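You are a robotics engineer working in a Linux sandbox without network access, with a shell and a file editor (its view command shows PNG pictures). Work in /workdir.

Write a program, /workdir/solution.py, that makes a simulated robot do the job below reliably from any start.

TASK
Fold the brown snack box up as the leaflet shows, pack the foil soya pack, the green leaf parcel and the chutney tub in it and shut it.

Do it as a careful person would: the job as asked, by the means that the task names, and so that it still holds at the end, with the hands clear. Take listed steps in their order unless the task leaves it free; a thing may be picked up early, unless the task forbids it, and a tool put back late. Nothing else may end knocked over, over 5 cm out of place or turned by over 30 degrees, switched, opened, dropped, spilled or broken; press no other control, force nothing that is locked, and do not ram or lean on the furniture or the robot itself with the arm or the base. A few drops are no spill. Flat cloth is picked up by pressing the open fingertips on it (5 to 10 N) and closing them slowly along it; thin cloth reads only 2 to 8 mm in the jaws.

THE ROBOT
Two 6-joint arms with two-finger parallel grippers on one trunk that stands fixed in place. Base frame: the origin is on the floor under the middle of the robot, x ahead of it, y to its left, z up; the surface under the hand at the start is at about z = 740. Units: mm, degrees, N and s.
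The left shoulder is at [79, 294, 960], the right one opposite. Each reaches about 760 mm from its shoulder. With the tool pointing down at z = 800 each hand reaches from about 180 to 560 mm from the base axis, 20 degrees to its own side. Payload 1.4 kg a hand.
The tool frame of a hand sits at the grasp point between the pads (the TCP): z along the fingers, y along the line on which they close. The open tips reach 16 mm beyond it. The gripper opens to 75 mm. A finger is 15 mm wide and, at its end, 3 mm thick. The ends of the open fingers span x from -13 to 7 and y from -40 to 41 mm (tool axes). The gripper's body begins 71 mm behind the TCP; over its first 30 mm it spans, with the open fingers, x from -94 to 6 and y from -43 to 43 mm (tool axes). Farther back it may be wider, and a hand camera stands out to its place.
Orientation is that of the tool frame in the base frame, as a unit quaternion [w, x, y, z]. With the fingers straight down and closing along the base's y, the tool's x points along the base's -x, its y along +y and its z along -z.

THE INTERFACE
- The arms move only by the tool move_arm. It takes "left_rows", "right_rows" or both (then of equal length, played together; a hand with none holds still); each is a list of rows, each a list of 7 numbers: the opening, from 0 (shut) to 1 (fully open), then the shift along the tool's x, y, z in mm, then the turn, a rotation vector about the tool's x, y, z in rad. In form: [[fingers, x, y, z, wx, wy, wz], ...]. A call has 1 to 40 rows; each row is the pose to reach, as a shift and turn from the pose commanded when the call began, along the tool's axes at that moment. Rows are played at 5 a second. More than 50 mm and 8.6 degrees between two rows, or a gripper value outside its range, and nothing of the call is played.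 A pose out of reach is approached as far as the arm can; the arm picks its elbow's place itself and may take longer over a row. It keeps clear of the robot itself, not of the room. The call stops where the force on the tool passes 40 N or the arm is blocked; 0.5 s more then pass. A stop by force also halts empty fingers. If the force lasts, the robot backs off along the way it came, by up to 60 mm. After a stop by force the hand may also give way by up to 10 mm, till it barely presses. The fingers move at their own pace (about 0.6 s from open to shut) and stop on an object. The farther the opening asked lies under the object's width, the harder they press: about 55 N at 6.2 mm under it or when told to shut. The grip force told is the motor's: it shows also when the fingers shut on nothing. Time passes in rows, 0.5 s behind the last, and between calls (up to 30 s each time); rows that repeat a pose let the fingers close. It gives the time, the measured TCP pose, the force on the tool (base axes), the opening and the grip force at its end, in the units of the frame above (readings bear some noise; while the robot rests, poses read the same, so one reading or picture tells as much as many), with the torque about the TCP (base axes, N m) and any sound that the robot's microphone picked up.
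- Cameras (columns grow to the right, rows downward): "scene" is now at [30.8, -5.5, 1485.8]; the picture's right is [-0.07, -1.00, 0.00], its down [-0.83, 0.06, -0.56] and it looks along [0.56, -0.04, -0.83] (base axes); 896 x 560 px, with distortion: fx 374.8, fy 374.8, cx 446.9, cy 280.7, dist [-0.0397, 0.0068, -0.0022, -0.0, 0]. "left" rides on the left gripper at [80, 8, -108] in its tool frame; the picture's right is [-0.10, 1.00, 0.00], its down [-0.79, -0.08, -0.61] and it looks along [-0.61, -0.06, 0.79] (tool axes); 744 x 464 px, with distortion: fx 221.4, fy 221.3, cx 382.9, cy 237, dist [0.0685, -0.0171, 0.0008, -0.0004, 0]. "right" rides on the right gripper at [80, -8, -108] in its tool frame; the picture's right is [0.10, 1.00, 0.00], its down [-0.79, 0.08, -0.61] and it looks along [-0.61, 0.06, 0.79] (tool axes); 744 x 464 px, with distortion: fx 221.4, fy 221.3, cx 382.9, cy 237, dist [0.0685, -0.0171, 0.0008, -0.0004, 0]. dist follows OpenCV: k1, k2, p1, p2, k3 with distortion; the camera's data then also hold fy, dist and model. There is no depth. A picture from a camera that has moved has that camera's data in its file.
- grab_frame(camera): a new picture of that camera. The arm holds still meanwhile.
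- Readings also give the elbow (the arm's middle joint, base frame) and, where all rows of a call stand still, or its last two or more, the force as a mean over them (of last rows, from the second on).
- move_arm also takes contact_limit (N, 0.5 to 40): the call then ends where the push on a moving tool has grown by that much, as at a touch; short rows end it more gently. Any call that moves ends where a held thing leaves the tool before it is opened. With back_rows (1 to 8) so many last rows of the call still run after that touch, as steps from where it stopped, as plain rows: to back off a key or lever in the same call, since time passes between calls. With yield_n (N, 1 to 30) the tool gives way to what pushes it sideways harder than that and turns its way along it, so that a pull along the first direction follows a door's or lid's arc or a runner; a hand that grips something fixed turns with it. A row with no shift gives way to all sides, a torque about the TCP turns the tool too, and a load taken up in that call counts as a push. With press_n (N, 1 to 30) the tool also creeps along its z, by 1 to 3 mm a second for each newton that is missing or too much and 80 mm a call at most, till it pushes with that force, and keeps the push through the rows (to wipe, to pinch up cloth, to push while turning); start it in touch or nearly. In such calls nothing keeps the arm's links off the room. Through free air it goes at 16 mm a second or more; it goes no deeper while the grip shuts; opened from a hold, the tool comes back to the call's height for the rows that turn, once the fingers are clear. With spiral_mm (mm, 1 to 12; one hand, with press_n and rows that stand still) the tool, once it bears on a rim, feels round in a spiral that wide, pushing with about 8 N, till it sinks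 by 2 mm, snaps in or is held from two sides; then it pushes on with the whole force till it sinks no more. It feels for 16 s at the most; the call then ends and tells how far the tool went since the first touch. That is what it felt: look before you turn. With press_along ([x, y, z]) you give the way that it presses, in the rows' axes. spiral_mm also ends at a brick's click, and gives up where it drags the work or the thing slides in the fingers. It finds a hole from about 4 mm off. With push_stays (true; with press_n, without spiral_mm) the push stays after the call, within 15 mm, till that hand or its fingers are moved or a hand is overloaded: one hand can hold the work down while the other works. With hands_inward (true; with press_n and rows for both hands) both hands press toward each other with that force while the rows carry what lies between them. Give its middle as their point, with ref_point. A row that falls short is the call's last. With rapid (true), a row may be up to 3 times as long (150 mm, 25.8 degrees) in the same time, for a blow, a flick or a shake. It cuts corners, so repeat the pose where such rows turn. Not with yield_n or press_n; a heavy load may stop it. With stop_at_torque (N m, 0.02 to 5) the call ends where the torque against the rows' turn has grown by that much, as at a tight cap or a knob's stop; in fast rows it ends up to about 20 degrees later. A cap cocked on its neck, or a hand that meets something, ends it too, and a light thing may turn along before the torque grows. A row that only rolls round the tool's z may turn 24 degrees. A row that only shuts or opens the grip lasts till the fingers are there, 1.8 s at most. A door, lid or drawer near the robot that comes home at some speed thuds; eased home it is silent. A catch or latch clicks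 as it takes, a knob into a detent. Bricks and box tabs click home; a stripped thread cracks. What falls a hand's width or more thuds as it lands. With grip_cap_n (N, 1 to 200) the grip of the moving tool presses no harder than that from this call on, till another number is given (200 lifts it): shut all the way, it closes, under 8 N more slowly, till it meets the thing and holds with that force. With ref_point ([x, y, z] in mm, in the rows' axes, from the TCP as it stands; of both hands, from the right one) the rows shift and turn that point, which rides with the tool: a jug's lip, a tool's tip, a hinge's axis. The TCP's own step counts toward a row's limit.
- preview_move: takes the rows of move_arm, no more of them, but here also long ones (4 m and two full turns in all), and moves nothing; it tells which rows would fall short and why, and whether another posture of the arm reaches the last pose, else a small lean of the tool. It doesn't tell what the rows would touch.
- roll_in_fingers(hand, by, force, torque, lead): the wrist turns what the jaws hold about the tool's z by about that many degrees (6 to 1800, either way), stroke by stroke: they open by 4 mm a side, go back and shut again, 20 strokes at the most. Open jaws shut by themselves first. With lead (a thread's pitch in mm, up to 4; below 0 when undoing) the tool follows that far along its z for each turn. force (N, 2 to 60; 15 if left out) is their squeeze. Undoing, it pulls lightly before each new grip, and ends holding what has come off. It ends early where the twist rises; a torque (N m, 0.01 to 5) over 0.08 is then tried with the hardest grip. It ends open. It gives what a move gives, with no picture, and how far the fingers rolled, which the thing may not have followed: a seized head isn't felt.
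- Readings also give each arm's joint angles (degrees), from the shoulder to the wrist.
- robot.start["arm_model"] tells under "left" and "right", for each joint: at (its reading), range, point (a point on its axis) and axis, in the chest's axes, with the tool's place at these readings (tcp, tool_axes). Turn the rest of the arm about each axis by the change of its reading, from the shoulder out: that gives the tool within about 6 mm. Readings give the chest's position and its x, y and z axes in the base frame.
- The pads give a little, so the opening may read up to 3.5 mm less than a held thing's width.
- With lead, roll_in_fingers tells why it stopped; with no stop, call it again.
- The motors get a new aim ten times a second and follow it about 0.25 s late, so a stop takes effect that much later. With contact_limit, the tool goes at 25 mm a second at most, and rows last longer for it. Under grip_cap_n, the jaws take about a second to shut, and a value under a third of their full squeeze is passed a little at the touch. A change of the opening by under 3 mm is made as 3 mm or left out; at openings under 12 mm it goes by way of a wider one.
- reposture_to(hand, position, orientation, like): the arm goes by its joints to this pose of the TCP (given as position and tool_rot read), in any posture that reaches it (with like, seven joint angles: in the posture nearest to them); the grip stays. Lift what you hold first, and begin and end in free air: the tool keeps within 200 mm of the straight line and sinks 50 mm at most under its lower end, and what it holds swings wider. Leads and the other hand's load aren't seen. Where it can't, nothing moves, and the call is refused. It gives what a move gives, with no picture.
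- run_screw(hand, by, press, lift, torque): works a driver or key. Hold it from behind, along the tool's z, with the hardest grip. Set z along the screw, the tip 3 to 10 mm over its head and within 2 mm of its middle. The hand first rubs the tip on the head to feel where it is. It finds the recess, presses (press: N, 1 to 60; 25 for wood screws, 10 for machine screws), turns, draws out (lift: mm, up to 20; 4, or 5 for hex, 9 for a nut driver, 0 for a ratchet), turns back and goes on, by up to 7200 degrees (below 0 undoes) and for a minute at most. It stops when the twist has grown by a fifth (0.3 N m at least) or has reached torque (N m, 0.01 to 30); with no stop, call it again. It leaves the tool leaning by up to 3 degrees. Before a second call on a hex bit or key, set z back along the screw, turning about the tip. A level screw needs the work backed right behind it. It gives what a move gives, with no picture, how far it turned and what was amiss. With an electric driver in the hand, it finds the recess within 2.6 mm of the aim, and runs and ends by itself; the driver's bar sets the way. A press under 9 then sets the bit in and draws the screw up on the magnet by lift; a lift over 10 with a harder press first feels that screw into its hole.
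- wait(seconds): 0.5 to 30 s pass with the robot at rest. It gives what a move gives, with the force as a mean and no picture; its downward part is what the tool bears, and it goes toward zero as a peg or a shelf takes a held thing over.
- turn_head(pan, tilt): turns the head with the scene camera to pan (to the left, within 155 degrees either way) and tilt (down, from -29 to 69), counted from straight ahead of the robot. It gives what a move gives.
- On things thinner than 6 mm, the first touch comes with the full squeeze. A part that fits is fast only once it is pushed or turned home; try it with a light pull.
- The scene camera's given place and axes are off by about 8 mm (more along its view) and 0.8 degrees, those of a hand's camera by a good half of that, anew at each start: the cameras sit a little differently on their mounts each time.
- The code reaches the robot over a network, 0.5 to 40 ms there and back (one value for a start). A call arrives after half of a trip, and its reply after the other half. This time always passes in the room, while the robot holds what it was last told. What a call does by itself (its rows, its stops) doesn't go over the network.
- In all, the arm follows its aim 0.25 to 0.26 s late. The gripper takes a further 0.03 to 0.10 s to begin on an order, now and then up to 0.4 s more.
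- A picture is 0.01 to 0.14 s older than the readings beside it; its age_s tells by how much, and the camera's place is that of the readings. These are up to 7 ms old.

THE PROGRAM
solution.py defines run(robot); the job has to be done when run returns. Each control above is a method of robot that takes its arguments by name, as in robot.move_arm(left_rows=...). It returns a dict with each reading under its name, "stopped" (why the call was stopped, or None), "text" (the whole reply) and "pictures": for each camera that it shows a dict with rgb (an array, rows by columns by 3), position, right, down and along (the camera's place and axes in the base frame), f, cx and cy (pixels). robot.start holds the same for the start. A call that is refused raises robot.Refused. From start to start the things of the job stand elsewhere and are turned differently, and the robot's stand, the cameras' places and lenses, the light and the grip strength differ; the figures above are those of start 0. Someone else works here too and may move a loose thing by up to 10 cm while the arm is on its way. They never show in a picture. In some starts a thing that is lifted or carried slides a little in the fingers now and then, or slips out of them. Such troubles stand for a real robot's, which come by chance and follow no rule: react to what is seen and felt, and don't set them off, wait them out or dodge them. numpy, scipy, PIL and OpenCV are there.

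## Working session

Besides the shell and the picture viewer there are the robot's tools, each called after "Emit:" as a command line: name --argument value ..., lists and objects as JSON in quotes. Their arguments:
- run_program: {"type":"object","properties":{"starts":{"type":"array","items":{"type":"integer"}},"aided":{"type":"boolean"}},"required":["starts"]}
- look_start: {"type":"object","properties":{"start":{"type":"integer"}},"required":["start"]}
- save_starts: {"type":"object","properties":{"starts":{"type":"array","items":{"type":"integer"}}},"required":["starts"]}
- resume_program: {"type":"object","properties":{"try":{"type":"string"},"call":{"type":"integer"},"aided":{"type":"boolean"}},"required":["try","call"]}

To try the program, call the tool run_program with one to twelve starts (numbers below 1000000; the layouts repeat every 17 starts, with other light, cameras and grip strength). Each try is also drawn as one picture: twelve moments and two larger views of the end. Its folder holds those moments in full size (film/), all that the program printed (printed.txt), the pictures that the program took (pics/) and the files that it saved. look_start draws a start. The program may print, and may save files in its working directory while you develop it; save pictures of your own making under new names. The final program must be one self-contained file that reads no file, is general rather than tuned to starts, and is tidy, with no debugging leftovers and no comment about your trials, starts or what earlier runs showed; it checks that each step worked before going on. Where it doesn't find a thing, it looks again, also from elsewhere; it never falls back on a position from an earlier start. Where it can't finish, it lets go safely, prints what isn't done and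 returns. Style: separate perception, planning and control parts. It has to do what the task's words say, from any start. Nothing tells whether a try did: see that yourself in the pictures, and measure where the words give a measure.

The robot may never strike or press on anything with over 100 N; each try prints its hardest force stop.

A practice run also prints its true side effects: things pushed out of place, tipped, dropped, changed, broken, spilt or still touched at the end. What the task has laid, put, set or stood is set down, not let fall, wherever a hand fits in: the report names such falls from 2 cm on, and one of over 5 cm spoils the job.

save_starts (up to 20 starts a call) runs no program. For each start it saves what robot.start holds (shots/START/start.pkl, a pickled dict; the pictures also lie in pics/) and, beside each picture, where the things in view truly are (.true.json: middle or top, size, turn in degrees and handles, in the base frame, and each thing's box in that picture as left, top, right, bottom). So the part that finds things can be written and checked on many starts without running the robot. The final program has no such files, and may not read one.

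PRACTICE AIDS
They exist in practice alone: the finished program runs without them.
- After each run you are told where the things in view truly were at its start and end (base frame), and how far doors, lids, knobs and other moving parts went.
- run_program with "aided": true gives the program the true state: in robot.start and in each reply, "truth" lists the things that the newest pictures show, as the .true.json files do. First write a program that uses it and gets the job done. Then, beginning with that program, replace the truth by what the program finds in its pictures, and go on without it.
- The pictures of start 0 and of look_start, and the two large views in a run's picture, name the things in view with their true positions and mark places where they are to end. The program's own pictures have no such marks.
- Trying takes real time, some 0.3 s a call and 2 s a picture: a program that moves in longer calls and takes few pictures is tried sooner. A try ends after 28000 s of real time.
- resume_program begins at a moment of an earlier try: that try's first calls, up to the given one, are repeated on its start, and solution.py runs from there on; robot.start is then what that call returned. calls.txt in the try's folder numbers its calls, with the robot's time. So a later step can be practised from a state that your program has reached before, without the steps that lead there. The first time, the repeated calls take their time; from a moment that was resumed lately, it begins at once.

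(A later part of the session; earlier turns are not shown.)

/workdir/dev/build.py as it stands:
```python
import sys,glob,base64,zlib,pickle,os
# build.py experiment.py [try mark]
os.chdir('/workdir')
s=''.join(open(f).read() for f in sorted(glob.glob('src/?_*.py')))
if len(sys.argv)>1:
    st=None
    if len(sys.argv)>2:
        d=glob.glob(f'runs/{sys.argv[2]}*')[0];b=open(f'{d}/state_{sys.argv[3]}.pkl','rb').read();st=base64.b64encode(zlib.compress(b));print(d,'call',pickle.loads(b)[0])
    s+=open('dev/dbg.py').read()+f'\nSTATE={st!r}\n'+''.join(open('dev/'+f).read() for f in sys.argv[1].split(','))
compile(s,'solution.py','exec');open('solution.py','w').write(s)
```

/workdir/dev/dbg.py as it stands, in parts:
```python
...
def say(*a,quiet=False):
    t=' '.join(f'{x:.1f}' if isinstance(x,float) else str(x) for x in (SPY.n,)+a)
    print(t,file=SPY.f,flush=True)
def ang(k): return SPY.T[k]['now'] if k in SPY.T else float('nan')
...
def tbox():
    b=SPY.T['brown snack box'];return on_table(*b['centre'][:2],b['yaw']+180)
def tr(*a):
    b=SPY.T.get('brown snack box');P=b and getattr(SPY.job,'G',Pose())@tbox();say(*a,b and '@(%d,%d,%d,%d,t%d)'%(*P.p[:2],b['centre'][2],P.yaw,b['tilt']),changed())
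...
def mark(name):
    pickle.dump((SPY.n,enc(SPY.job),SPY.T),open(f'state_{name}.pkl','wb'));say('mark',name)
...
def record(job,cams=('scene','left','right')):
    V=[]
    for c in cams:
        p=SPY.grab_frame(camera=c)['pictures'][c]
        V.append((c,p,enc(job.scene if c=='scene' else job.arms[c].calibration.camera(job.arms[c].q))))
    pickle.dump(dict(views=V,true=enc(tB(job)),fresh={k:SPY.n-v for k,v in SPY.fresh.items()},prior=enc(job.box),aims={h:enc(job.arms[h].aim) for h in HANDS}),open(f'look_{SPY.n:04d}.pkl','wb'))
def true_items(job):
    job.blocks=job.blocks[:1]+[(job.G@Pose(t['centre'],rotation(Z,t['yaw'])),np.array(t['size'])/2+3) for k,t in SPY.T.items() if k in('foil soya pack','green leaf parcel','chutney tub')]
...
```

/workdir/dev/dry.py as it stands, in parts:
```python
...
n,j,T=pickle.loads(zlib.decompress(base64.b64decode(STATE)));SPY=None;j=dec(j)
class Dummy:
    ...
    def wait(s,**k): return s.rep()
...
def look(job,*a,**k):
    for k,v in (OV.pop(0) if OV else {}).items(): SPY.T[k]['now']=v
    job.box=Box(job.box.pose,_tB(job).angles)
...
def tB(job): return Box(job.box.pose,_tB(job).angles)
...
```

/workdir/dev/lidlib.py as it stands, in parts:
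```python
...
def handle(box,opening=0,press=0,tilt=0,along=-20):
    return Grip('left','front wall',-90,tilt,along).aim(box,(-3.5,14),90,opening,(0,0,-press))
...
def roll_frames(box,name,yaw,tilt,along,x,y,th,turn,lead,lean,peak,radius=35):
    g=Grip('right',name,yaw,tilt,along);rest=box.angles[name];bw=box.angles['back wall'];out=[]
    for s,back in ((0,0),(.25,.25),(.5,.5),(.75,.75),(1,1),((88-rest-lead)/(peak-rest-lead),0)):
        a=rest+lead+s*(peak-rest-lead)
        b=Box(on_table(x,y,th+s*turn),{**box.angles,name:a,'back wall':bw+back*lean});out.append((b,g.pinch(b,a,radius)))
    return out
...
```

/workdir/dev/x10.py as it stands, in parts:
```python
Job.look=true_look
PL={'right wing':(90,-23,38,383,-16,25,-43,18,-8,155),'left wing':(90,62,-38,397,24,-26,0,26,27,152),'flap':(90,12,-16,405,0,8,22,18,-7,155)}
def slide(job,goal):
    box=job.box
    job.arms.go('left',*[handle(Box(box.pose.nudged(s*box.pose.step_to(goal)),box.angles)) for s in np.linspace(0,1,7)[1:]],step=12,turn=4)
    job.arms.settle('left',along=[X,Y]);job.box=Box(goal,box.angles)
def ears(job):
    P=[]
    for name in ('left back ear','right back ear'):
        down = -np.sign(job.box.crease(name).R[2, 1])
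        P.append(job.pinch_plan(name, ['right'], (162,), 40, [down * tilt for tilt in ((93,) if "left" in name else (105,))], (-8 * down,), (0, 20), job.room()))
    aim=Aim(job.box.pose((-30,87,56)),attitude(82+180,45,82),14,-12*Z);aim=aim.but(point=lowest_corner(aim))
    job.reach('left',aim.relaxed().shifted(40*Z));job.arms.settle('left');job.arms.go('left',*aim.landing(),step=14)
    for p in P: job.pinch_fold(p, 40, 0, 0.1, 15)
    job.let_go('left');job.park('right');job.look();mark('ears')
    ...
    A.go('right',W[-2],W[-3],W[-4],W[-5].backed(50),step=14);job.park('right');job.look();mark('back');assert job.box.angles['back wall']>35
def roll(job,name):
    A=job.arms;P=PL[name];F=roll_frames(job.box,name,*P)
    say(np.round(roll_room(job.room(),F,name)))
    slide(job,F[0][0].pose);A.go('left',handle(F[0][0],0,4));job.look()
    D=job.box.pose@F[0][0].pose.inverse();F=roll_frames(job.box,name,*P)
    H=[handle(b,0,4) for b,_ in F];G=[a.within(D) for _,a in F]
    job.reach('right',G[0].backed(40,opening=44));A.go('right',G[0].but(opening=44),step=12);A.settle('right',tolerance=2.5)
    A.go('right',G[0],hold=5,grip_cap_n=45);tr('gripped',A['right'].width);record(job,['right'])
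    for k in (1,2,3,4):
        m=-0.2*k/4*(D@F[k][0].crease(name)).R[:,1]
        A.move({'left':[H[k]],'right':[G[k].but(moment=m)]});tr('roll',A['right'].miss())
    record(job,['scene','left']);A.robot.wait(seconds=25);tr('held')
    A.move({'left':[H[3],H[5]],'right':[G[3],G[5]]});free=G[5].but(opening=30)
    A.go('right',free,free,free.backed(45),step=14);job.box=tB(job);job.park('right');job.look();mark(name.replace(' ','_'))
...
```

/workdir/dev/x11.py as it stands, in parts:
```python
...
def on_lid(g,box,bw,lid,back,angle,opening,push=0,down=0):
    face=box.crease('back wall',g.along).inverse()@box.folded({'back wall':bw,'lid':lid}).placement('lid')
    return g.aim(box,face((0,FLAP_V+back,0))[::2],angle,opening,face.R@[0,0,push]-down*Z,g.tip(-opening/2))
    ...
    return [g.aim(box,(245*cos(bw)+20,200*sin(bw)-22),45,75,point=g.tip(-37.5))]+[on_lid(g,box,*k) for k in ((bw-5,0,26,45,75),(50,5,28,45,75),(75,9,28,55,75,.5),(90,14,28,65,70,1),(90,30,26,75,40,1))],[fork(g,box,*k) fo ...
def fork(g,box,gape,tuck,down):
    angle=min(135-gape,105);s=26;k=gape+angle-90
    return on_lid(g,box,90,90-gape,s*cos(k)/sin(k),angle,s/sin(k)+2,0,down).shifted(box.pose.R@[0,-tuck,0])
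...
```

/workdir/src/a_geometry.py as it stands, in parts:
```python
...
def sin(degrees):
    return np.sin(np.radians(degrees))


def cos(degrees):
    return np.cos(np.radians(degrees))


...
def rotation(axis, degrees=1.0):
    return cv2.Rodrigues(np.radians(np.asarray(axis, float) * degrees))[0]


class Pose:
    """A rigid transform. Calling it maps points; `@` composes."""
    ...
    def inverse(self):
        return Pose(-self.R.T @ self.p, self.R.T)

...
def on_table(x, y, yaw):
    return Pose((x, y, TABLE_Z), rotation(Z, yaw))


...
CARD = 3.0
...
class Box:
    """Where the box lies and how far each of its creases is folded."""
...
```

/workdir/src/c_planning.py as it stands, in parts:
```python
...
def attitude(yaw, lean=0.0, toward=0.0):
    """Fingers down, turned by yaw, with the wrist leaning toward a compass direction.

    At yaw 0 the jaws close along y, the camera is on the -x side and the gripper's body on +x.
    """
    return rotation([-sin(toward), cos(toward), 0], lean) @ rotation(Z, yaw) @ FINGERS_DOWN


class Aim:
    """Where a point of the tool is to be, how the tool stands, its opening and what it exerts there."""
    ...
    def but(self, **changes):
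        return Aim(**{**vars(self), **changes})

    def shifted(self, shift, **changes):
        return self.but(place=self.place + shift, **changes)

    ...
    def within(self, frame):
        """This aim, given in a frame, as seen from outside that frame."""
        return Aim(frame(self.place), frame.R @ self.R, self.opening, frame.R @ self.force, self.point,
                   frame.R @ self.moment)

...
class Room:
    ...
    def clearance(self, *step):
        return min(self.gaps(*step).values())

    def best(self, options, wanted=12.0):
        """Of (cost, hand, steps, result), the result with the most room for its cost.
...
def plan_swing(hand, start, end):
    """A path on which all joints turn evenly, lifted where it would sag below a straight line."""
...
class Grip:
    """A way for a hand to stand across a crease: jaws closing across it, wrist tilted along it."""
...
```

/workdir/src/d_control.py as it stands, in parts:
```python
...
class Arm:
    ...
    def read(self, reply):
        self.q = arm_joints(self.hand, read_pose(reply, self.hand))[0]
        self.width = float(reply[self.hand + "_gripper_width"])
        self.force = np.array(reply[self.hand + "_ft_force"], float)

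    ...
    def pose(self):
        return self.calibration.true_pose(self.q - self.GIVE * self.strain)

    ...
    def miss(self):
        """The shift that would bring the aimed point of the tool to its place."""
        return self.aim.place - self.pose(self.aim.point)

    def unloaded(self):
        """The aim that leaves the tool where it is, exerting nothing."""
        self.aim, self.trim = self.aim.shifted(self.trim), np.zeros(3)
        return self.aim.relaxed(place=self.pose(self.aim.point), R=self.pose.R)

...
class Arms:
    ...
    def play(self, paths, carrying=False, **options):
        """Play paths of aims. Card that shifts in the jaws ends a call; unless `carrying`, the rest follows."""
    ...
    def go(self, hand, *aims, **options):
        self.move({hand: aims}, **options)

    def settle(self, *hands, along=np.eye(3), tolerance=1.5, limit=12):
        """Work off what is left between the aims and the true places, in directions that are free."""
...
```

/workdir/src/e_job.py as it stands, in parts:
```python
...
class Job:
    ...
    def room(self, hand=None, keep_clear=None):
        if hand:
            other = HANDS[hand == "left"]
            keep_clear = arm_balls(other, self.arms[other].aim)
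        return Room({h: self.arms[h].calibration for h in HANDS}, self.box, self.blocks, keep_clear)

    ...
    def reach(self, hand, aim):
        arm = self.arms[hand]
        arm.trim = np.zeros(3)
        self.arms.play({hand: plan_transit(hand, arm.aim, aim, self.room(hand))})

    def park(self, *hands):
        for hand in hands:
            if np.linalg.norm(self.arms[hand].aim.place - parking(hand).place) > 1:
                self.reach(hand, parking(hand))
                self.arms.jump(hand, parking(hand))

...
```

```bash
cd /workdir/dev; python - <<'E'
s=open('x11.py').read()
a=s.index("def fork(")
s=s[:a]+"""def fork(g,box,gape,tuck,down,s=26,squeeze=0):
    angle=min(135-gape,108);k=gape+angle-90
    return on_lid(g,box,90,90-gape,s*cos(k)/sin(k),angle,s/sin(k)+2-squeeze,0,down).shifted(box.pose.R@[0,-tuck,0])
def experiment(job):
    A=job.arms;job.box=box=tB(job);g=Grip('right','back wall',90,20,0)
    V=[fork(g,box,*k) for k in ((54,0,2),(48,0,2),(40,0,1.5,28),(32,0,1.5,30),(24,0,1.5,32,2),(18,0,1.5,32,6),(15,0,2,32,10),(15,0,4,32,10),(15,0,4,32,18),(15,0,4,32,26))]
    say([round(job.room().clearance('right',a,Box(box.pose),())) for a in V])
    for a in V: A.go('right',a,step=8,hold=1,grip_cap_n=15);tr('close',A['right'].miss(),A['right'].width)
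    mark('tucked')
    V=[on_lid(g,box,90,84,48,97,70,0,4),on_lid(g,box,90,90,45,90,75,0,4)]
    for a in V: A.go('right',a,step=8,hold=1);tr('close',A['right'].miss(),A['right'].width)
    record(job,['scene','right']);mark('down')
    for p in (8,14,22):
        A.go('right',V[-1].but(force=-p*Z),hold=3);tr('press',p,A['right'].miss(),ang('BW'),ang('LID'))
    mark('pressed')
    a=A['right'].unloaded()
    for h in (0,8,20): A.go('right',a.shifted(h*Z),hold=3);tr('up',h,ang('BW'),ang('LID'))
"""
open('x12.py','w').write(s)
E
python build.py lidlib.py,x12.py 057 up; python dry.py | head -1
```

```text
runs/057_start6 call 422
422 [76, 65, 50, 31, 21, 28, 32, 32, 35, 36]
```

Emit:
resume_program --try "057_start6" --call 422 --aided true

```text
start 6: the program ran to its end; ended at 872 s after 20 calls; force stops 0; side effects: snack box lid is still touched; picture: runs/058_start6/film.png
truly, at the start (base frame, mm): brown snack box middle [414.0, -35.0, 741.0], turned 146.0 degrees; foil soya pack middle [343.0, 250.0, 750.0], turned 120.0 degrees; brown snack box inside top [413.0, -37.0, 743.0], turned 146.0 degrees; green leaf parcel middle [519.0, 263.0, 750.0], turned 127.0 degrees; chutney tub middle [639.0, 199.0, 750.0], turned -158.0 degrees; brown snack box right back ear middle [254.0, -69.0, 741.0], turned to 0.0 degrees (shut 90.0, open 0.0); brown snack box right side middle [321.0, 29.0, 741.0], turned to 0.0 degrees (shut 90.0, open 0.0); brown snack box back wall middle [347.0, -133.0, 741.0], turned to -0.0 degrees (shut 90.0, open 0.0); brown snack box right lid wing middle [197.0, -171.0, 741.0], turned to 0.0 degrees (shut 90.0, open 0.0); brown snack box right front ear middle [387.0, 126.0, 741.0], turned to -0.0 degrees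 (shut 90.0, open 0.0); brown snack box lid middle [284.0, -226.0, 741.0], turned to -0.0 degrees (shut 90.0, open 0.0); brown snack box left back ear middle [441.0, -196.0, 741.0], turned to 0.0 degrees (shut 90.0, open 0.0); brown snack box front wall middle [481.0, 62.0, 741.0], turned to -0.0 degrees (shut 90.0, open 0.0); brown snack box left side middle [507.0, -99.0, 741.0], turned to -0.0 degrees (shut 90.0, open 0.0); brown snack box left lid wing middle [366.0, -287.0, 741.0], turned to 0.0 degrees (shut 90.0, open 0.0); brown snack box wall top middle [498.0, 87.0, 741.0], turned to -0.0 degrees (shut 90.0, open 0.0)
truly, at the end (base frame, mm): brown snack box middle [381.0, -46.0, 741.0], turned 178.0 degrees; foil soya pack middle [410.0, 276.0, 750.0], turned 120.0 degrees; brown snack box inside top [381.0, -48.0, 743.0], turned 178.0 degrees; green leaf parcel middle [519.0, 263.0, 750.0], turned 127.0 degrees; chutney tub middle [639.0, 199.0, 750.0], turned -158.0 degrees; brown snack box wall top middle [384.0, 42.0, 795.0], turned to 77.5 degrees (shut 90.0, open 0.0); brown snack box lid flap middle [384.0, 34.0, 789.0], turned to 91.5 degrees (shut 90.0, open 0.0); brown snack box inner wall middle [384.0, 38.0, 770.0], turned to 101.5 degrees (shut 90.0, open 0.0); brown snack box front wall middle [384.0, 45.0, 768.0], turned to 89.6 degrees (shut 90.0, open 0.0); brown snack box right front ear middle [327.0, 44.0, 768.0], turned to 89.6 degrees (shut 90.0, open 0.0); brown snack box lid middle [381.0, -54.0, 803.0], turned to 86.8 degrees (shut 90.0, open 0.0); brown snack box right lid wing middle [299.0, -46.0, 783.0], turned to 88.1 degrees (shut 90.0, open 0.0); brown snack box right side middle [295.0, -44.0, 768.0], turned to 89.5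 degrees (shut 90.0, open 0.0); brown snack box left lid wing middle [464.0, -51.0, 783.0], turned to 88.8 degrees (shut 90.0, open 0.0); brown snack box left side middle [468.0, -49.0, 768.0], turned to 89.5 degrees (shut 90.0, open 0.0); brown snack box back wall middle [379.0, -139.0, 768.0], turned to 87.7 degrees (shut 90.0, open 0.0)
truly, parts that move: brown snack box right back ear turns from 90 (shut) to 0 (open) degrees: 0 at the start, 0 to 90.9 on the way, 90.8 at the end; brown snack box right side turns from 90 (shut) to 0 (open) degrees: 0 at the start, 0 to 89.5 on the way, 89.5 at the end; brown snack box back wall turns from 90 (shut) to 0 (open) degrees: -0 at the start, -0 to 90.5 on the way, 87.7 at the end; brown snack box right lid wing turns from 90 (shut) to 0 (open) degrees: 0 at the start, 0 to 88.1 on the way, 88.1 at the end; brown snack box right front ear turns from 90 (shut) to 0 (open) degrees: -0 at the start, -0 to 89.6 on the way, 89.6 at the end; brown snack box lid turns from 90 (shut) to 0 (open) degrees: -0 at the start, -0 to 92.3 on the way, 86.8 at the end; brown snack box left back ear turns from 90 (shut) to 0 (open) degrees: 0 at the start, 0 to 90.1 on the way, 90.1 at the end; brown snack box front wall turns from 90 (shut) to 0 (open) degrees: -0 at the start, -0 to 90.3 on the way, 89.6 at the end
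```

```bash
bash /workdir/dev/L
```

```text
/workdir/runs/058_start6
422 [76, 65, 49, 31, 21, 27, 31, 31, 34, 36]
423 close [0.1 1.7 1.7] 38.0 @(389,-19,741,-1,t0) RS=89 LS=89 RFE=90 LFE=90 RBE=91 LBE=90 FW=90 WT=78 IW=102 BW=90 LID=34 RW=88 LW=89 FL=100
424 close [-0.2  1.6  1.3] 38.0 @(389,-19,741,-1,t0) LID=40
425 close [0.1 1.1 0.1] 42.1 @(389,-19,741,-1,t0) LID=47
426 close [ 0.6 -0.5  0.5] 44.5 @(389,-19,741,-1,t0) LID=56
427 close [ 1.1 -2.7  0.2] 47.6 @(389,-19,741,-1,t0) LID=65 FL=98
428 close [ 1.2 -3.1  4.7] 50.4 @(390,-24,741,-1,t0) LID=73 FL=96
429 close [ 0.4 -4.1  3. ] 50.4 @(389,-25,741,-1,t0) LID=76
430 close [ 1.2 -4.  10.2] 50.4 @(389,-26,741,-1,t0) LID=79
431 close [ 2.3 -2.3 14.8] 42.1 @(388,-31,742,0,t0) LID=82 FL=109
432 close [ 1.4 -2.5 12.8] 36.4 @(388,-35,741,-1,t0) BW=89 FL=113
432 mark tucked
433 close [ 6.1  6.2 13.1] 70.5 @(387,-35,741,-1,t0) BW=90 LID=89 FL=92
434 close [ 7.1 11.7  6.4] 74.9 @(387,-35,741,-1,t0) LID=92
436 mark down
437 press 8 [ 7.  11.3  7.4] 90.5 91.8 @(387,-35,741,-1,t0) 
438 press 14 [ 7.3 10.3  7.4] 90.5 91.8 @(387,-35,741,-1,t0) 
439 press 22 [ 6.7 10.2  8. ] 90.4 91.8 @(387,-35,741,-1,t0) 
439 mark pressed
440 up 0 89.9 92.3 @(387,-35,741,-1,t0) 
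441 up 8 89.2 90.6 @(387,-35,741,-1,t0) 
442 up 20 87.7 86.8 @(387,-35,741,-1,t0) BW=88 LID=87
442 end @(387,-35,741,-1,t0) 
442 mark end
```

```bash
cd /workdir/dev; python - <<'E'
s=open('x10.py').read()
a=s.index("def ears(job)");b=s.index("def roll(job")
s=s[:a]+s[b:s.index("def experiment")]
s=s.replace("(90,62,-38,397,24,-26,0,26,27,152)","(90,62,-38,395,10,-18,0,26,15,108)").replace("8,22,18,-7,155)","8,10,18,0,135)").replace("A.robot.wait(seconds=25)","A.robot.wait(seconds=20 if P[-1]>150 else .5)").replace("record(job,['scene','left']);","").replace(";record(job,['right'])","")
s+='''
SLOT={'foil soya pack':(-36,13,79),'green leaf parcel':(43,13,101),'chutney tub':(7,-53,0)}
def pack(job,name):
    A=job.arms;t=SPY.T[name];P=job.G@on_table(*t['centre'][:2],t['yaw']);w=t['size'][1];S=job.box.pose@Pose((*SLOT[name][:2],CARD),rotation(Z,SLOT[name][2]))
    job.blocks=[b for b in job.blocks if np.linalg.norm((b[0].p-P.p)[:2])>5]
    O=[];round_=t['size'][0]==w
    for yaw in range(0,360,30 if round_ else 180):
        for lean in (0,10,-10,20,-20,28,-28):
            for turn in range(0,360,30 if round_ else 180):
                a=Aim((0,0,7),attitude(yaw,lean,yaw),min(75,w+24)).within(P);b=Aim((0,0,7),attitude(yaw+turn,lean,yaw+turn),w+7).within(S)
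                O.append((abs(lean)/3,'left',[(a,None,()),(b,None,()),(a.shifted(70*Z),None,()),(b.shifted(70*Z),None,())],(a,b,lean)))
    a,b,lean=job.room('left').best(O);say(name,lean)
    job.reach('left',a.shifted(40*Z));A.settle('left');record(job,['left']);A.go('left',a,step=10);A.settle('left')
    A.go('left',a.but(opening=0),hold=6,grip_cap_n=5);tr('grip',A['left'].width)
    A.go('left',a.shifted(68*Z,opening=0),step=12,carrying=True);record(job,['left'])
    A.play({'left':plan_swing('left',A['left'].aim,b.shifted(65*Z,opening=0))},carrying=True);A.settle('left');record(job,['left'])
    A.go('left',b.shifted(2*Z,opening=0),step=8,carrying=True);A.settle('left',along=[X,Y]);tr('set',A['left'].miss())
    A.go('left',b,hold=3);A.go('left',b.shifted(70*Z),step=12);job.park('left');job.look()
    t=SPY.T[name];say(job.box.pose.inverse()(job.G(t['centre'])),t['yaw']-tbox().yaw,t['tilt'])
def experiment(job):
    A=job.arms;job.box=tB(job);true_items(job)
    for n in('left wing','right wing','flap'): roll(job,n)
    slide(job,on_table(385,-20,15));h=handle(job.box,40);A.go('left',h,h,h,h.shifted(60*Z),step=14);job.park('left');job.look();mark('open')
    for n in SLOT: pack(job,n)
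    mark('packed')
'''
open('x13.py','w').write(s)
s=open('lidlib.py').read()
s=s.replace("((88-rest-lead)","((.56*peak-rest-lead)")
open('lidlib.py','w').write(s)
E
python build.py lidlib.py,x13.py 054 back; python dry.py , LW=55 , RW=88 , FL=70
```

```text
runs/054_start6 call 328
328 [  39.   29.   60.   30.   29.   -1. -120.   30.   48.   30.   34.   51.   36.   60.   32.   27.]
345 mark left_wing
345 [ 52.  27.   9. 188.  73.  38.  14. 149.  59.  58. 149.  59. 104.  35. 161.  37.]
361 mark right_wing
361 [211.  64.  28. 183.  56.  36.  17. 197.  73.  68. 197.  73. 204.  73. 190.  66.]
377 mark flap
382 mark open
382 foil soya pack -10
400 [104.1 289.8  10. ] 131.0 0
400 green leaf parcel -10
420 [206.7 250.8  10. ] 138.0 0
420 TypeError('cannot unpack non-iterable NoneType object') ['experiment:for n in SLOT: pack(job,n)', "pack:a,b,lean=job.room('left').best(O);say(name,lean)"]
420 mark end
```

```bash
cd /workdir; ls; ls dev src; wc -l src/*.py dev/*.py; cat src/a_geometry.py
```

```text
dev
pics
runs
shots
solution.py
src
start0
dev:
L
S.py
build.py
cal.pkl
cal.py
cal2.py
cal3.pkl
cal3.py
cal4.py
dbg.py
dry.py
e1.py
e2.py
e3.py
e4.py
e5.py
e6.py
fake.py
fing.py
lg.py
lib0.py
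lidlib.py
log.pkl
maps.py
mont.py
outl.py
pnp.py
shots.pkl
t1.py
t2.py
t3.py
t4.py
t5.py
t6.py
t7.py
t8.py
t9.py
vis.py
x1.py
x10.py
x11.py
x12.py
x13.py
x2.py
x3.py
x4.py
x5.py
x6.py
x7.py
x8.py
x9.py

src:
a_geometry.py
b_perception.py
c_planning.py
d_control.py
e_job.py
   260 src/a_geometry.py
   195 src/b_perception.py
   252 src/c_planning.py
   183 src/d_control.py
   273 src/e_job.py
    15 dev/S.py
    10 dev/build.py
    24 dev/cal.py
    25 dev/cal2.py
    21 dev/cal3.py
    47 dev/cal4.py
    72 dev/dbg.py
    27 dev/dry.py
    37 dev/e1.py
    24 dev/e2.py
    43 dev/e3.py
    26 dev/e4.py
    15 dev/e5.py
    29 dev/e6.py
    61 dev/fake.py
    34 dev/fing.py
     4 dev/lg.py
   116 dev/lib0.py
    35 dev/lidlib.py
    21 dev/maps.py
    21 dev/mont.py
    17 dev/outl.py
    62 dev/pnp.py
    31 dev/t1.py
    42 dev/t2.py
    22 dev/t3.py
    17 dev/t4.py
     9 dev/t5.py
    31 dev/t6.py
    39 dev/t7.py
     7 dev/t8.py
    10 dev/t9.py
     9 dev/vis.py
    45 dev/x1.py
    46 dev/x10.py
    31 dev/x11.py
    28 dev/x12.py
    45 dev/x13.py
    10 dev/x2.py
    28 dev/x3.py
    41 dev/x4.py
    16 dev/x5.py
    16 dev/x6.py
    17 dev/x7.py
    38 dev/x8.py
    22 dev/x9.py
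  2549 total
"""Fold a snack box from its flat blank, pack three items in it and shut it.

The file has five parts: geometry (poses, the arms, the box), perception, planning, control and
the job itself. Units are mm, degrees and N.
"""
import re
from contextlib import suppress
from functools import cached_property

import cv2
import numpy as np
from scipy.ndimage import map_coordinates
from scipy.spatial.transform import Rotation

# ======================================================================================
# Geometry: poses, arm kinematics and the model of the box
# ======================================================================================

X, Y, Z = np.eye(3)
HANDS = ("left", "right")
SIDE = {"left": 1, "right": -1}
TABLE_Z = 740.0
JAW_SPAN = 75.0
TIP_LENGTH = 16.0


class Failed(Exception):
    """A step of the job could not be done."""


def unit(vectors):
    vectors = np.asarray(vectors, float)
    return vectors / (np.linalg.norm(vectors, axis=-1, keepdims=True) + 1e-12)


def sin(degrees):
    return np.sin(np.radians(degrees))


def cos(degrees):
    return np.cos(np.radians(degrees))


def atan2(y, x):
    return np.degrees(np.arctan2(y, x))


def wrap(degrees, period=360):
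    return (degrees + period / 2) % period - period / 2


def rotation(axis, degrees=1.0):
    return cv2.Rodrigues(np.radians(np.asarray(axis, float) * degrees))[0]


class Pose:
    """A rigid transform. Calling it maps points; `@` composes."""

    def __init__(self, p=(0, 0, 0), R=None):
        self.p = np.array(p, float)
        self.R = np.eye(3) if R is None else R

    def __call__(self, points):
        return np.asarray(points, float) @ self.R.T + self.p

    def __matmul__(self, other):
        return Pose(self(other.p), self.R @ other.R)

    def inverse(self):
        return Pose(-self.R.T @ self.p, self.R.T)

    def shifted(self, shift):
        return Pose(self.p + shift, self.R)

    def nudged(self, step):
        """This pose after a shift and a turn along its own axes."""
        return self @ Pose(step[:3], rotation(step[3:]))

    def step_to(self, other):
        turn = Rotation.from_matrix(self.R.T @ other.R).as_rotvec()
        return np.r_[self.R.T @ (other.p - self.p), np.degrees(turn)]

    @property
    def yaw(self):
        return atan2(self.R[1, 0], self.R[0, 0])


def on_table(x, y, yaw):
    return Pose((x, y, TABLE_Z), rotation(Z, yaw))


def turn_about(point, axis, degrees):
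    R = rotation(axis, degrees)
    return Pose(point - R @ np.asarray(point, float), R)


# ---- the arms ----

JOINT_RANGE = np.array([[-148, 173], [-88, 118], [2, 175], [-88, 88], [2, 178], [-118, 118]])
JOINT_STIFFNESS = np.array([80, 80, 80, 10, 10, 10.0])  # N m / rad
UPPER_ARM, FOREARM, WRIST_LINK, ELBOW_BEND = 264.0, 252.2, 74.0, 13.77
WRIST_IN_TOOL = np.array([-44.0, 0.0, -166.3])


def arm_root(hand):
    return np.array([60.0, 300.0 * SIDE[hand], 960.0])


def arm_chain(hand, q):
    """The tool's pose, and a point on and the direction of each joint's axis."""
    side = SIDE[hand]
    radial = np.array([cos(q[0]), -side * sin(q[0]), 0])
    lateral = np.array([-radial[1], radial[0], 0])

    def link(pitch):
        return radial * sin(pitch) + Z * cos(pitch)

    root = arm_root(hand)
    shoulder = root + 20 * radial
    elbow = shoulder + UPPER_ARM * link(q[1])
    knuckle = elbow + FOREARM * link(q[1] + q[2] - ELBOW_BEND)
    ahead, across = link(q[1:4].sum()), link(q[1:4].sum() + 90)
    wrist = knuckle + WRIST_LINK * ahead
    R = np.stack([across, lateral, ahead], 1) @ rotation(X, -side * (q[4] - 90)) @ rotation(Z, -side * q[5])
    points = np.array([root, shoulder, elbow, knuckle, wrist, wrist])
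    axes = np.array([-side * Z, lateral, lateral, lateral, -side * across, -side * R[:, 2]])
    return Pose(wrist - R @ WRIST_IN_TOOL, R), points, axes


def arm_joints(hand, tool, offsets=0.0):
    """The joint readings for a tool pose, and how far they stay inside the arm's limits."""
    side = SIDE[hand]
    wrist = tool(WRIST_IN_TOOL) - arm_root(hand)
    radial = unit(wrist * [1, 1, 0])
    lateral = np.array([-radial[1], radial[0], 0])
    fingers = tool.R[:, 2]
    pitch = atan2(fingers @ radial, fingers[2]) % 360
    reach = wrist @ radial - WRIST_LINK * sin(pitch) - 20
    height = wrist[2] - WRIST_LINK * cos(pitch)
    slack = UPPER_ARM + FOREARM - np.hypot(reach, height)
    span = np.clip(np.hypot(reach, height), 20, UPPER_ARM + FOREARM - 1e-6)
    at_shoulder = np.degrees(np.arccos((UPPER_ARM**2 + span**2 - FOREARM**2) / (2 * UPPER_ARM * span)))
    at_elbow = np.degrees(np.arccos((UPPER_ARM**2 + FOREARM**2 - span**2) / (2 * UPPER_ARM * FOREARM)))
    shoulder, elbow = 90 - atan2(height, reach) - at_shoulder, ELBOW_BEND + 180 - at_elbow
    across = tool.R.T @ (radial * cos(pitch) - Z * sin(pitch))
    q = np.array([-side * atan2(radial[1], radial[0]), shoulder, elbow, pitch - shoulder - elbow,
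                  90 + side * np.degrees(np.arcsin(np.clip(fingers @ lateral, -1, 1))),
                  side * atan2(across[1], across[0])]) - offsets
    return q, min(np.min(q - JOINT_RANGE[:, 0]), np.min(JOINT_RANGE[:, 1] - q), slack / 2)


def arm_jacobian(hand, q, point):
    """Velocity (m) and spin (rad) of a point of the tool for each radian of each joint."""
    _, points, axes = arm_chain(hand, q)
    return np.hstack([np.cross(axes, (point - points) / 1000), axes]).T


# ---- the box ----
# Its frame lies on the table under the middle of the base: u across the box toward its left side,
# v toward the front wall, z up.

CARD = 3.0
SIDE_U, SIDE_EDGE, EAR_V, EAR_END = 86.7, 139.1, 88.0, 148.1
WALL_V, WALL_TOP_V, INNER_V, INNER_END = 91.5, 144.5, 151.5, 202.5
LID_V, FLAP_V, FLAP_END, WING_U, WING_EDGE = -145.0, -317.5, -361.3, 82.0, 126.7

HALF_OUTLINE = [(30.5, 202.4), (32, 205.4), (62, 205.4), (63.5, 202.4), (80.9, 202.4), (83.7, 151.5),
                (89.5, 148.1), (127.3, 148.1), (137.3, 128), (137.3, 89), (139.1, 88), (139.1, -88), (137.2, -89),
                (137.2, -128), (127.3, -148.1), (100, -148.1), (90, -149), (98.9, -158.1), (109, -169),
                (119, -184.7), (126.7, -200.3), (126.7, -292.8), (84.1, -309.4), (76.9, -317.4), (65.4, -361.3)]
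OUTLINE = np.array(HALF_OUTLINE + [(-u, v) for u, v in HALF_OUTLINE[::-1]], float)


def outline_samples(spacing=4.0):
    """Points along the straight stretches of the blank's outline, with their outward normals."""
    points, normals = [], []
    for a, b in zip(OUTLINE, np.roll(OUTLINE, -1, 0)):
        length, along = np.linalg.norm(b - a), unit(b - a)
        if length > 14:
            for s in np.linspace(3, length - 3, int(length / spacing)):
                points.append([*(a + s * along), 0])
                normals.append([-along[1], along[0], 0])
    return np.array(points), np.array(normals)


class Panel:
    """A flat part of the blank that turns about a crease on its parent."""

    def __init__(self, parent, crease, heading, corners):
        self.parent = parent
        self.crease = Pose((*crease, 0), rotation(Z, heading))  # x leads out along the unfolded panel
        self.corners = np.array([(u, v, CARD / 2) for u, v in corners], float)
        self.length = self.crease.inverse()(self.corners)[:, 0].max()
        normals = unit(np.cross(np.roll(self.corners, -1, 0) - self.corners, Z))
        self.normals = normals * np.sign(np.sum(normals * (self.corners - self.corners.mean(0)), 1))[:, None]

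    def beyond_edge(self, points):
        """How far points of the flat blank lie outside this panel; below 0 inside."""
        return np.max(points @ self.normals.T - np.sum(self.corners * self.normals, 1), -1)


def make_panels():
    def strip(v0, half0, v1, half1):
        return [(half0, v0), (half1, v1), (-half1, v1), (-half0, v0)]

    panels = {
        "base": Panel(None, (0, 0), 0, strip(-WALL_V, SIDE_U, WALL_V, SIDE_U)),
        "front wall": Panel("base", (0, WALL_V), 90, strip(WALL_V, 88, WALL_TOP_V, 88)),
        "wall top": Panel("front wall", (0, WALL_TOP_V), 90, strip(WALL_TOP_V, 84, INNER_V, 84)),
        "inner wall": Panel("wall top", (0, INNER_V), 90, strip(INNER_V, 83.7, INNER_END, 81)),
        "back wall": Panel("base", (0, -WALL_V), -90, strip(-WALL_V, 86.7, LID_V, 86.7)),
        "lid": Panel("back wall", (0, LID_V), -90, strip(LID_V, WING_U, FLAP_V, WING_U)),
        "flap": Panel("lid", (0, FLAP_V), -90, strip(FLAP_V, 77, FLAP_END, 65.4)),
    }
    wing = [(WING_U, -150), (99, -158), (119, -185), (WING_EDGE, -200), (WING_EDGE, -293), (WING_U, -310)]
    ear = [(89.5, EAR_V), (137.3, EAR_V), (137.3, 128), (127.3, EAR_END), (89.5, EAR_END)]
    for name, sign in (("left", 1), ("right", -1)):
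        heading = 90 - 90 * sign
        side = [(SIDE_U, EAR_V), (SIDE_EDGE, EAR_V), (SIDE_EDGE, -EAR_V), (SIDE_U, -EAR_V)]
        panels[name + " side"] = Panel("base", (sign * SIDE_U, 0), heading, np.multiply(side, [sign, 1]))
        panels[name + " wing"] = Panel("lid", (sign * WING_U, -246), heading, np.multiply(wing, [sign, 1]))
        for end, way in (("front", 1), ("back", -1)):
            panels[f"{name} {end} ear"] = Panel(name + " side", (sign * 113.4, way * EAR_V), 90 * way,
                                                np.multiply(ear, [sign, way]))
    return panels


PANELS = make_panels()


class Box:
    """Where the box lies and how far each of its creases is folded."""

    def __init__(self, pose, angles=None):
        self.pose = pose
        self.angles = {**dict.fromkeys(PANELS, 0.0), **(angles or {})}
        self.placements = {"base": pose}

    def folded(self, angles):
        return Box(self.pose, {**self.angles, **angles})

    def placement(self, name):
        """Maps points of the flat blank on this panel to where they are now."""
        if name not in self.placements:
            panel = PANELS[name]
            fold = turn_about(panel.crease(CARD / 2 * Z), -panel.crease.R[:, 1], self.angles[name])
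            self.placements[name] = self.placement(panel.parent) @ fold
        return self.placements[name]

    def crease(self, name, along=0.0):
        """The frame of a panel's crease, fixed to its parent: x outward, y along it, z to the inside."""
        return self.placement(PANELS[name].parent) @ PANELS[name].crease @ Pose(along * Y)

    def corners(self, name):
        return self.placement(name)(PANELS[name].corners)

    @cached_property
    def raised(self):
        """The panels that do not lie flat on the table."""
        return [name for name in PANELS if self.corners(name)[:, 2].max() > TABLE_Z + 8]
```

```bash
cd /workdir; cat src/b_perception.py
```

```text
# ======================================================================================
# Perception
# ======================================================================================

class Picture:
    """A camera picture with its lens model and the pose that the robot gives for it."""

    def __init__(self, data):
        self.rgb = np.asarray(data["rgb"])
        self.focal = np.array([data["f"], data.get("fy", data["f"])], float)
        self.centre = np.array([data["cx"], data["cy"]], float)
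        self.dist = np.array(data.get("dist", np.zeros(5)), float)
        axes = np.array([data["right"], data["down"], data["along"]], float).T
        self.given = Pose(data["position"], Rotation.from_matrix(axes).as_matrix())
        self.smooth = cv2.GaussianBlur(self.rgb.astype(np.float32), (0, 0), 0.7)
        red, green = self.smooth[..., 0], self.smooth[..., 1]
        self.warmth = (red - green) / (red + green + 20)  # above 0 on card, below 0 on the table

    def project(self, camera, points):
        """The pixels of points; those that are not in front of the camera land far outside."""
        local = (np.asarray(points, float) - camera.p) @ camera.R
        in_front = local[..., 2] > 0.42 * np.linalg.norm(local, axis=-1)
        depth = np.where(in_front, local[..., 2], np.inf)
        x, y = local[..., 0] / depth, local[..., 1] / depth
        k1, k2, p1, p2, k3 = self.dist
        r2 = x * x + y * y
        scale = 1 + r2 * (k1 + r2 * (k2 + r2 * k3))
        bent = np.stack([x * scale + 2 * p1 * x * y + p2 * (r2 + 2 * x * x),
                         y * scale + p1 * (r2 + 2 * y * y) + 2 * p2 * x * y], -1)
        return np.where(in_front[..., None], bent * self.focal + self.centre, -1000.0)

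    def image_normals(self, camera, points, along, outward):
        """Pixels of edge points, and the directions in the picture that lead out across the edge."""
        pixels = self.project(camera, points)
        tangent = unit(self.project(camera, points + along) - pixels)
        normal = self.project(camera, points + outward) - pixels
        return pixels, unit(normal - tangent * np.sum(normal * tangent, 1, keepdims=True))


def sample(image, pixels, order=1):
    return map_coordinates(image, [pixels[..., 1], pixels[..., 0]], order=order, cval=0)


def robust_fit(residuals, x, prior, scale, rounds=4):
    """Gauss-Newton with Cauchy weights and a zero-mean prior. Gives the fit and its covariance."""
    x = np.array(x, float)
    stiffness = np.diag(1 / np.square(np.asarray(prior, float)))
    for _ in range(rounds):
        r = residuals(x)
        J = np.stack([(residuals(x + step) - r) / 0.01 for step in np.eye(len(x)) * 0.01], 1)
        weighted = J / (1 + (r / scale)**2)[:, None]
        covariance = np.linalg.inv(weighted.T @ J + stiffness)
        x -= covariance @ (weighted.T @ r + stiffness @ x)
    return x, covariance


def card_edges(picture, pixels, normals, reach):
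    """Where card gives way to table along each normal, and whether it does."""
    steps = np.arange(-reach - 3, reach + 3.1, 0.5)
    lines = sample(picture.warmth, pixels[:, None] + normals[:, None] * steps[:, None])
    inner, outer = lines[:, :-12], lines[:, 12:]
    fall = np.where((inner > 0.03) & (outer < -0.04), lines[:, 4:-8] - lines[:, 8:-4], 0)
    rows, best = np.arange(len(pixels)), fall.argmax(1)
    inner, outer = inner[rows, best, None], outer[rows, best, None]
    cover = np.clip((lines[rows[:, None], best[:, None] + np.arange(13)] - outer) / (inner - outer + 1e-9), 0, 1)
    offset = steps[best] + (cover.sum(1) - 0.5) / 2
    return pixels + normals * offset[:, None], fall[rows, best] > 0.04


def locate_camera(picture, guess, prior=(20, 20, 20, 6, 6, 6), reaches=(26, 16, 8, 4, 3, 2)):
    """A camera's pose in the frame of the flat blank and its covariance, or None."""
    points, outward = outline_samples()
    points[:, 2] = CARD * (np.sum((guess.p - points) * outward, 1) < 0)
    x = np.zeros(6)
    for reach in reaches:
        pixels, normals = picture.image_normals(guess.nudged(x), points, np.cross(Z, outward), outward)
        edges, found = card_edges(picture, pixels, normals, reach)
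        if found.sum() < 60:
            return None

        def misses(x):
            return np.sum((picture.project(guess.nudged(x), points[found]) - edges[found]) * normals[found], 1)

        x, covariance = robust_fit(misses, x, prior, 0.3 + reach / 8)
    if np.mean(np.abs(misses(x)) < 1) < 0.75:
        return None
    return guess.nudged(x), covariance


def locate_mount(pictures, guess):
    """A hand camera's true pose in its tool frame, from the outline of the open fingers."""
    corners = np.array([(6, 56.6, -35), (6, 44.6, -4), (6, 42.1, 15), (7.6, 38.3, 16), (7.6, 39.7, 16),
                        (7.6, 37.5, 16), (-5.7, 37.5, 16), (-31.2, 37.5, -20)]) - [1.5, 0, 0.8]
    points, along = [], []
    for side in (1, -1):
        finger = corners * [1, side, 1]
        for a, b, count in ((0, 1, 8), (1, 2, 8), (4, 3, 3), (5, 6, 5), (6, 7, 12)):
            points += [finger[a] + t * (finger[b] - finger[a]) for t in np.linspace(0.2, 0.8, count)]
            along += [side * unit(finger[b] - finger[a])] * count
    points, along = np.array(points), np.array(along)
    picture = pictures[0]
    brightness = np.mean([p.smooth.max(2) for p in pictures], 0)
    x = np.zeros(6)
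    for reach in (22, 14, 8, 4, 3):
        pixels = picture.project(guess.nudged(x), points)
        normals = unit(picture.project(guess.nudged(x), points + along) - pixels)[:, ::-1] * [-1, 1]
        steps = np.arange(-reach, reach + 0.1, 0.25)
        lines = sample(brightness, pixels[:, None] + normals[:, None] * steps[:, None], order=3)
        edges = pixels + normals * steps[np.gradient(lines, axis=1).argmax(1), None]
        x, _ = robust_fit(lambda x: 2 * np.sum((picture.project(guess.nudged(x), points) - edges) * normals, 1),
                          x, [5, 5, 5, 0.4, 0.4, 0.4], reach / 2)
    return guess.nudged(x)


class ArmCalibration:
    """Tells where a tool truly is from where its motors read it.

    The model has an offset for each joint, an error of the arm's root, give under the arm's own
    weight and a correction of the camera's mount. It is fitted to views of the flat blank.
    """

    PRIOR = np.r_[[2.5] * 6, 16, 10, 2, 0.4, 1.0, 1.0, 0.7, 6.0, [1.2] * 3, [0.2] * 3]
    SCATTER = np.diag(np.square([0.7, 0.7, 0.7, 0.15, 0.15, 0.15]))

    def __init__(self, hand):
        self.hand = hand
        self.params = np.zeros(len(self.PRIOR))
        self.mount = None
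        self.views = []

    def sag(self, q, params):
        tool, points, axes = arm_chain(self.hand, q)
        return -np.cross(axes, tool([-25, 0, -100]) - points)[:, 2] / 1000 * np.repeat(params[12:14], 3)

    def true_pose(self, q, params=None):
        params = self.params if params is None else params
        tool = arm_chain(self.hand, q + params[:6] + self.sag(q, params))[0]
        root = Pose(arm_root(self.hand))
        return root.nudged(params[6:12]) @ root.inverse() @ tool

    def unbent_joints(self, tool):
        """The readings for a true pose of the tool if the arm had no weight, and their margin."""
        root = Pose(arm_root(self.hand))
        return arm_joints(self.hand, root @ root.nudged(self.params[6:12]).inverse() @ tool, self.params[:6])

    def joints_for(self, tool):
        """The readings at which the tool is truly at this pose."""
        q = self.unbent_joints(tool)[0]
        return q - self.sag(q, self.params)

    def camera(self, q, params=None):
        params = self.params if params is None else params
        return self.true_pose(q, params) @ self.mount.nudged(params[14:])

    def add_view(self, q, camera, covariance):
        whitening = np.linalg.inv(np.linalg.cholesky(0.25 * covariance + self.SCATTER))
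        self.views.append((q, camera, whitening))

        def misses(params):
            return np.concatenate([w @ seen.step_to(self.camera(at, params)) for at, seen, w in self.views])

        for scale in (100, 3):
            self.params, _ = robust_fit(misses, self.params, self.PRIOR, scale, rounds=1)


MAP_STEP = 4.0
MAP_X, MAP_Y = np.arange(40, 900, MAP_STEP), np.arange(-800, 640, MAP_STEP)
MAP_POINTS = np.stack(np.meshgrid(MAP_X, MAP_Y, [TABLE_Z], indexing="ij"), -1)[:, :, 0]


def map_cells(points):
    """Rows and columns of points in the map of the table."""
    return (np.asarray(points, float)[..., :2] - [MAP_X[0], MAP_Y[0]]) / MAP_STEP


def match_blank(picture, camera):
    """The rough pose of the flat blank, by matching its shape to a view from above; or None."""
    pixels = picture.project(camera, MAP_POINTS)
    warmth, lit = sample(picture.warmth, pixels), sample(picture.smooth.max(2), pixels) > 45
    card = ((warmth > 0.055) & (warmth < 0.25) & lit).astype(np.float32)
    table = ((warmth < -0.04) & lit).astype(np.float32)
    radius, best = 104, (0.5, None)
    for yaw in range(-180, 180, 3):
        corners = on_table(0, 0, yaw)(np.c_[OUTLINE, np.zeros(len(OUTLINE))])[:, 1::-1] / MAP_STEP + radius
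        shape = cv2.fillPoly(np.zeros((2 * radius + 1,) * 2, np.float32), [np.round(corners).astype(np.int32)], 1)
        rim = cv2.dilate(shape, np.ones((11, 11))) - shape
        inside = cv2.filter2D(card - table, -1, shape / shape.sum(), borderType=cv2.BORDER_CONSTANT)
        around = cv2.filter2D(table - card, -1, rim / rim.sum(), borderType=cv2.BORDER_CONSTANT)
        score = (inside + around) / 2
        row, column = np.unravel_index(score.argmax(), score.shape)
        if score.max() > best[0]:
            best = (score.max(), on_table(MAP_X[row], MAP_Y[column], yaw))
    return best[1]
```

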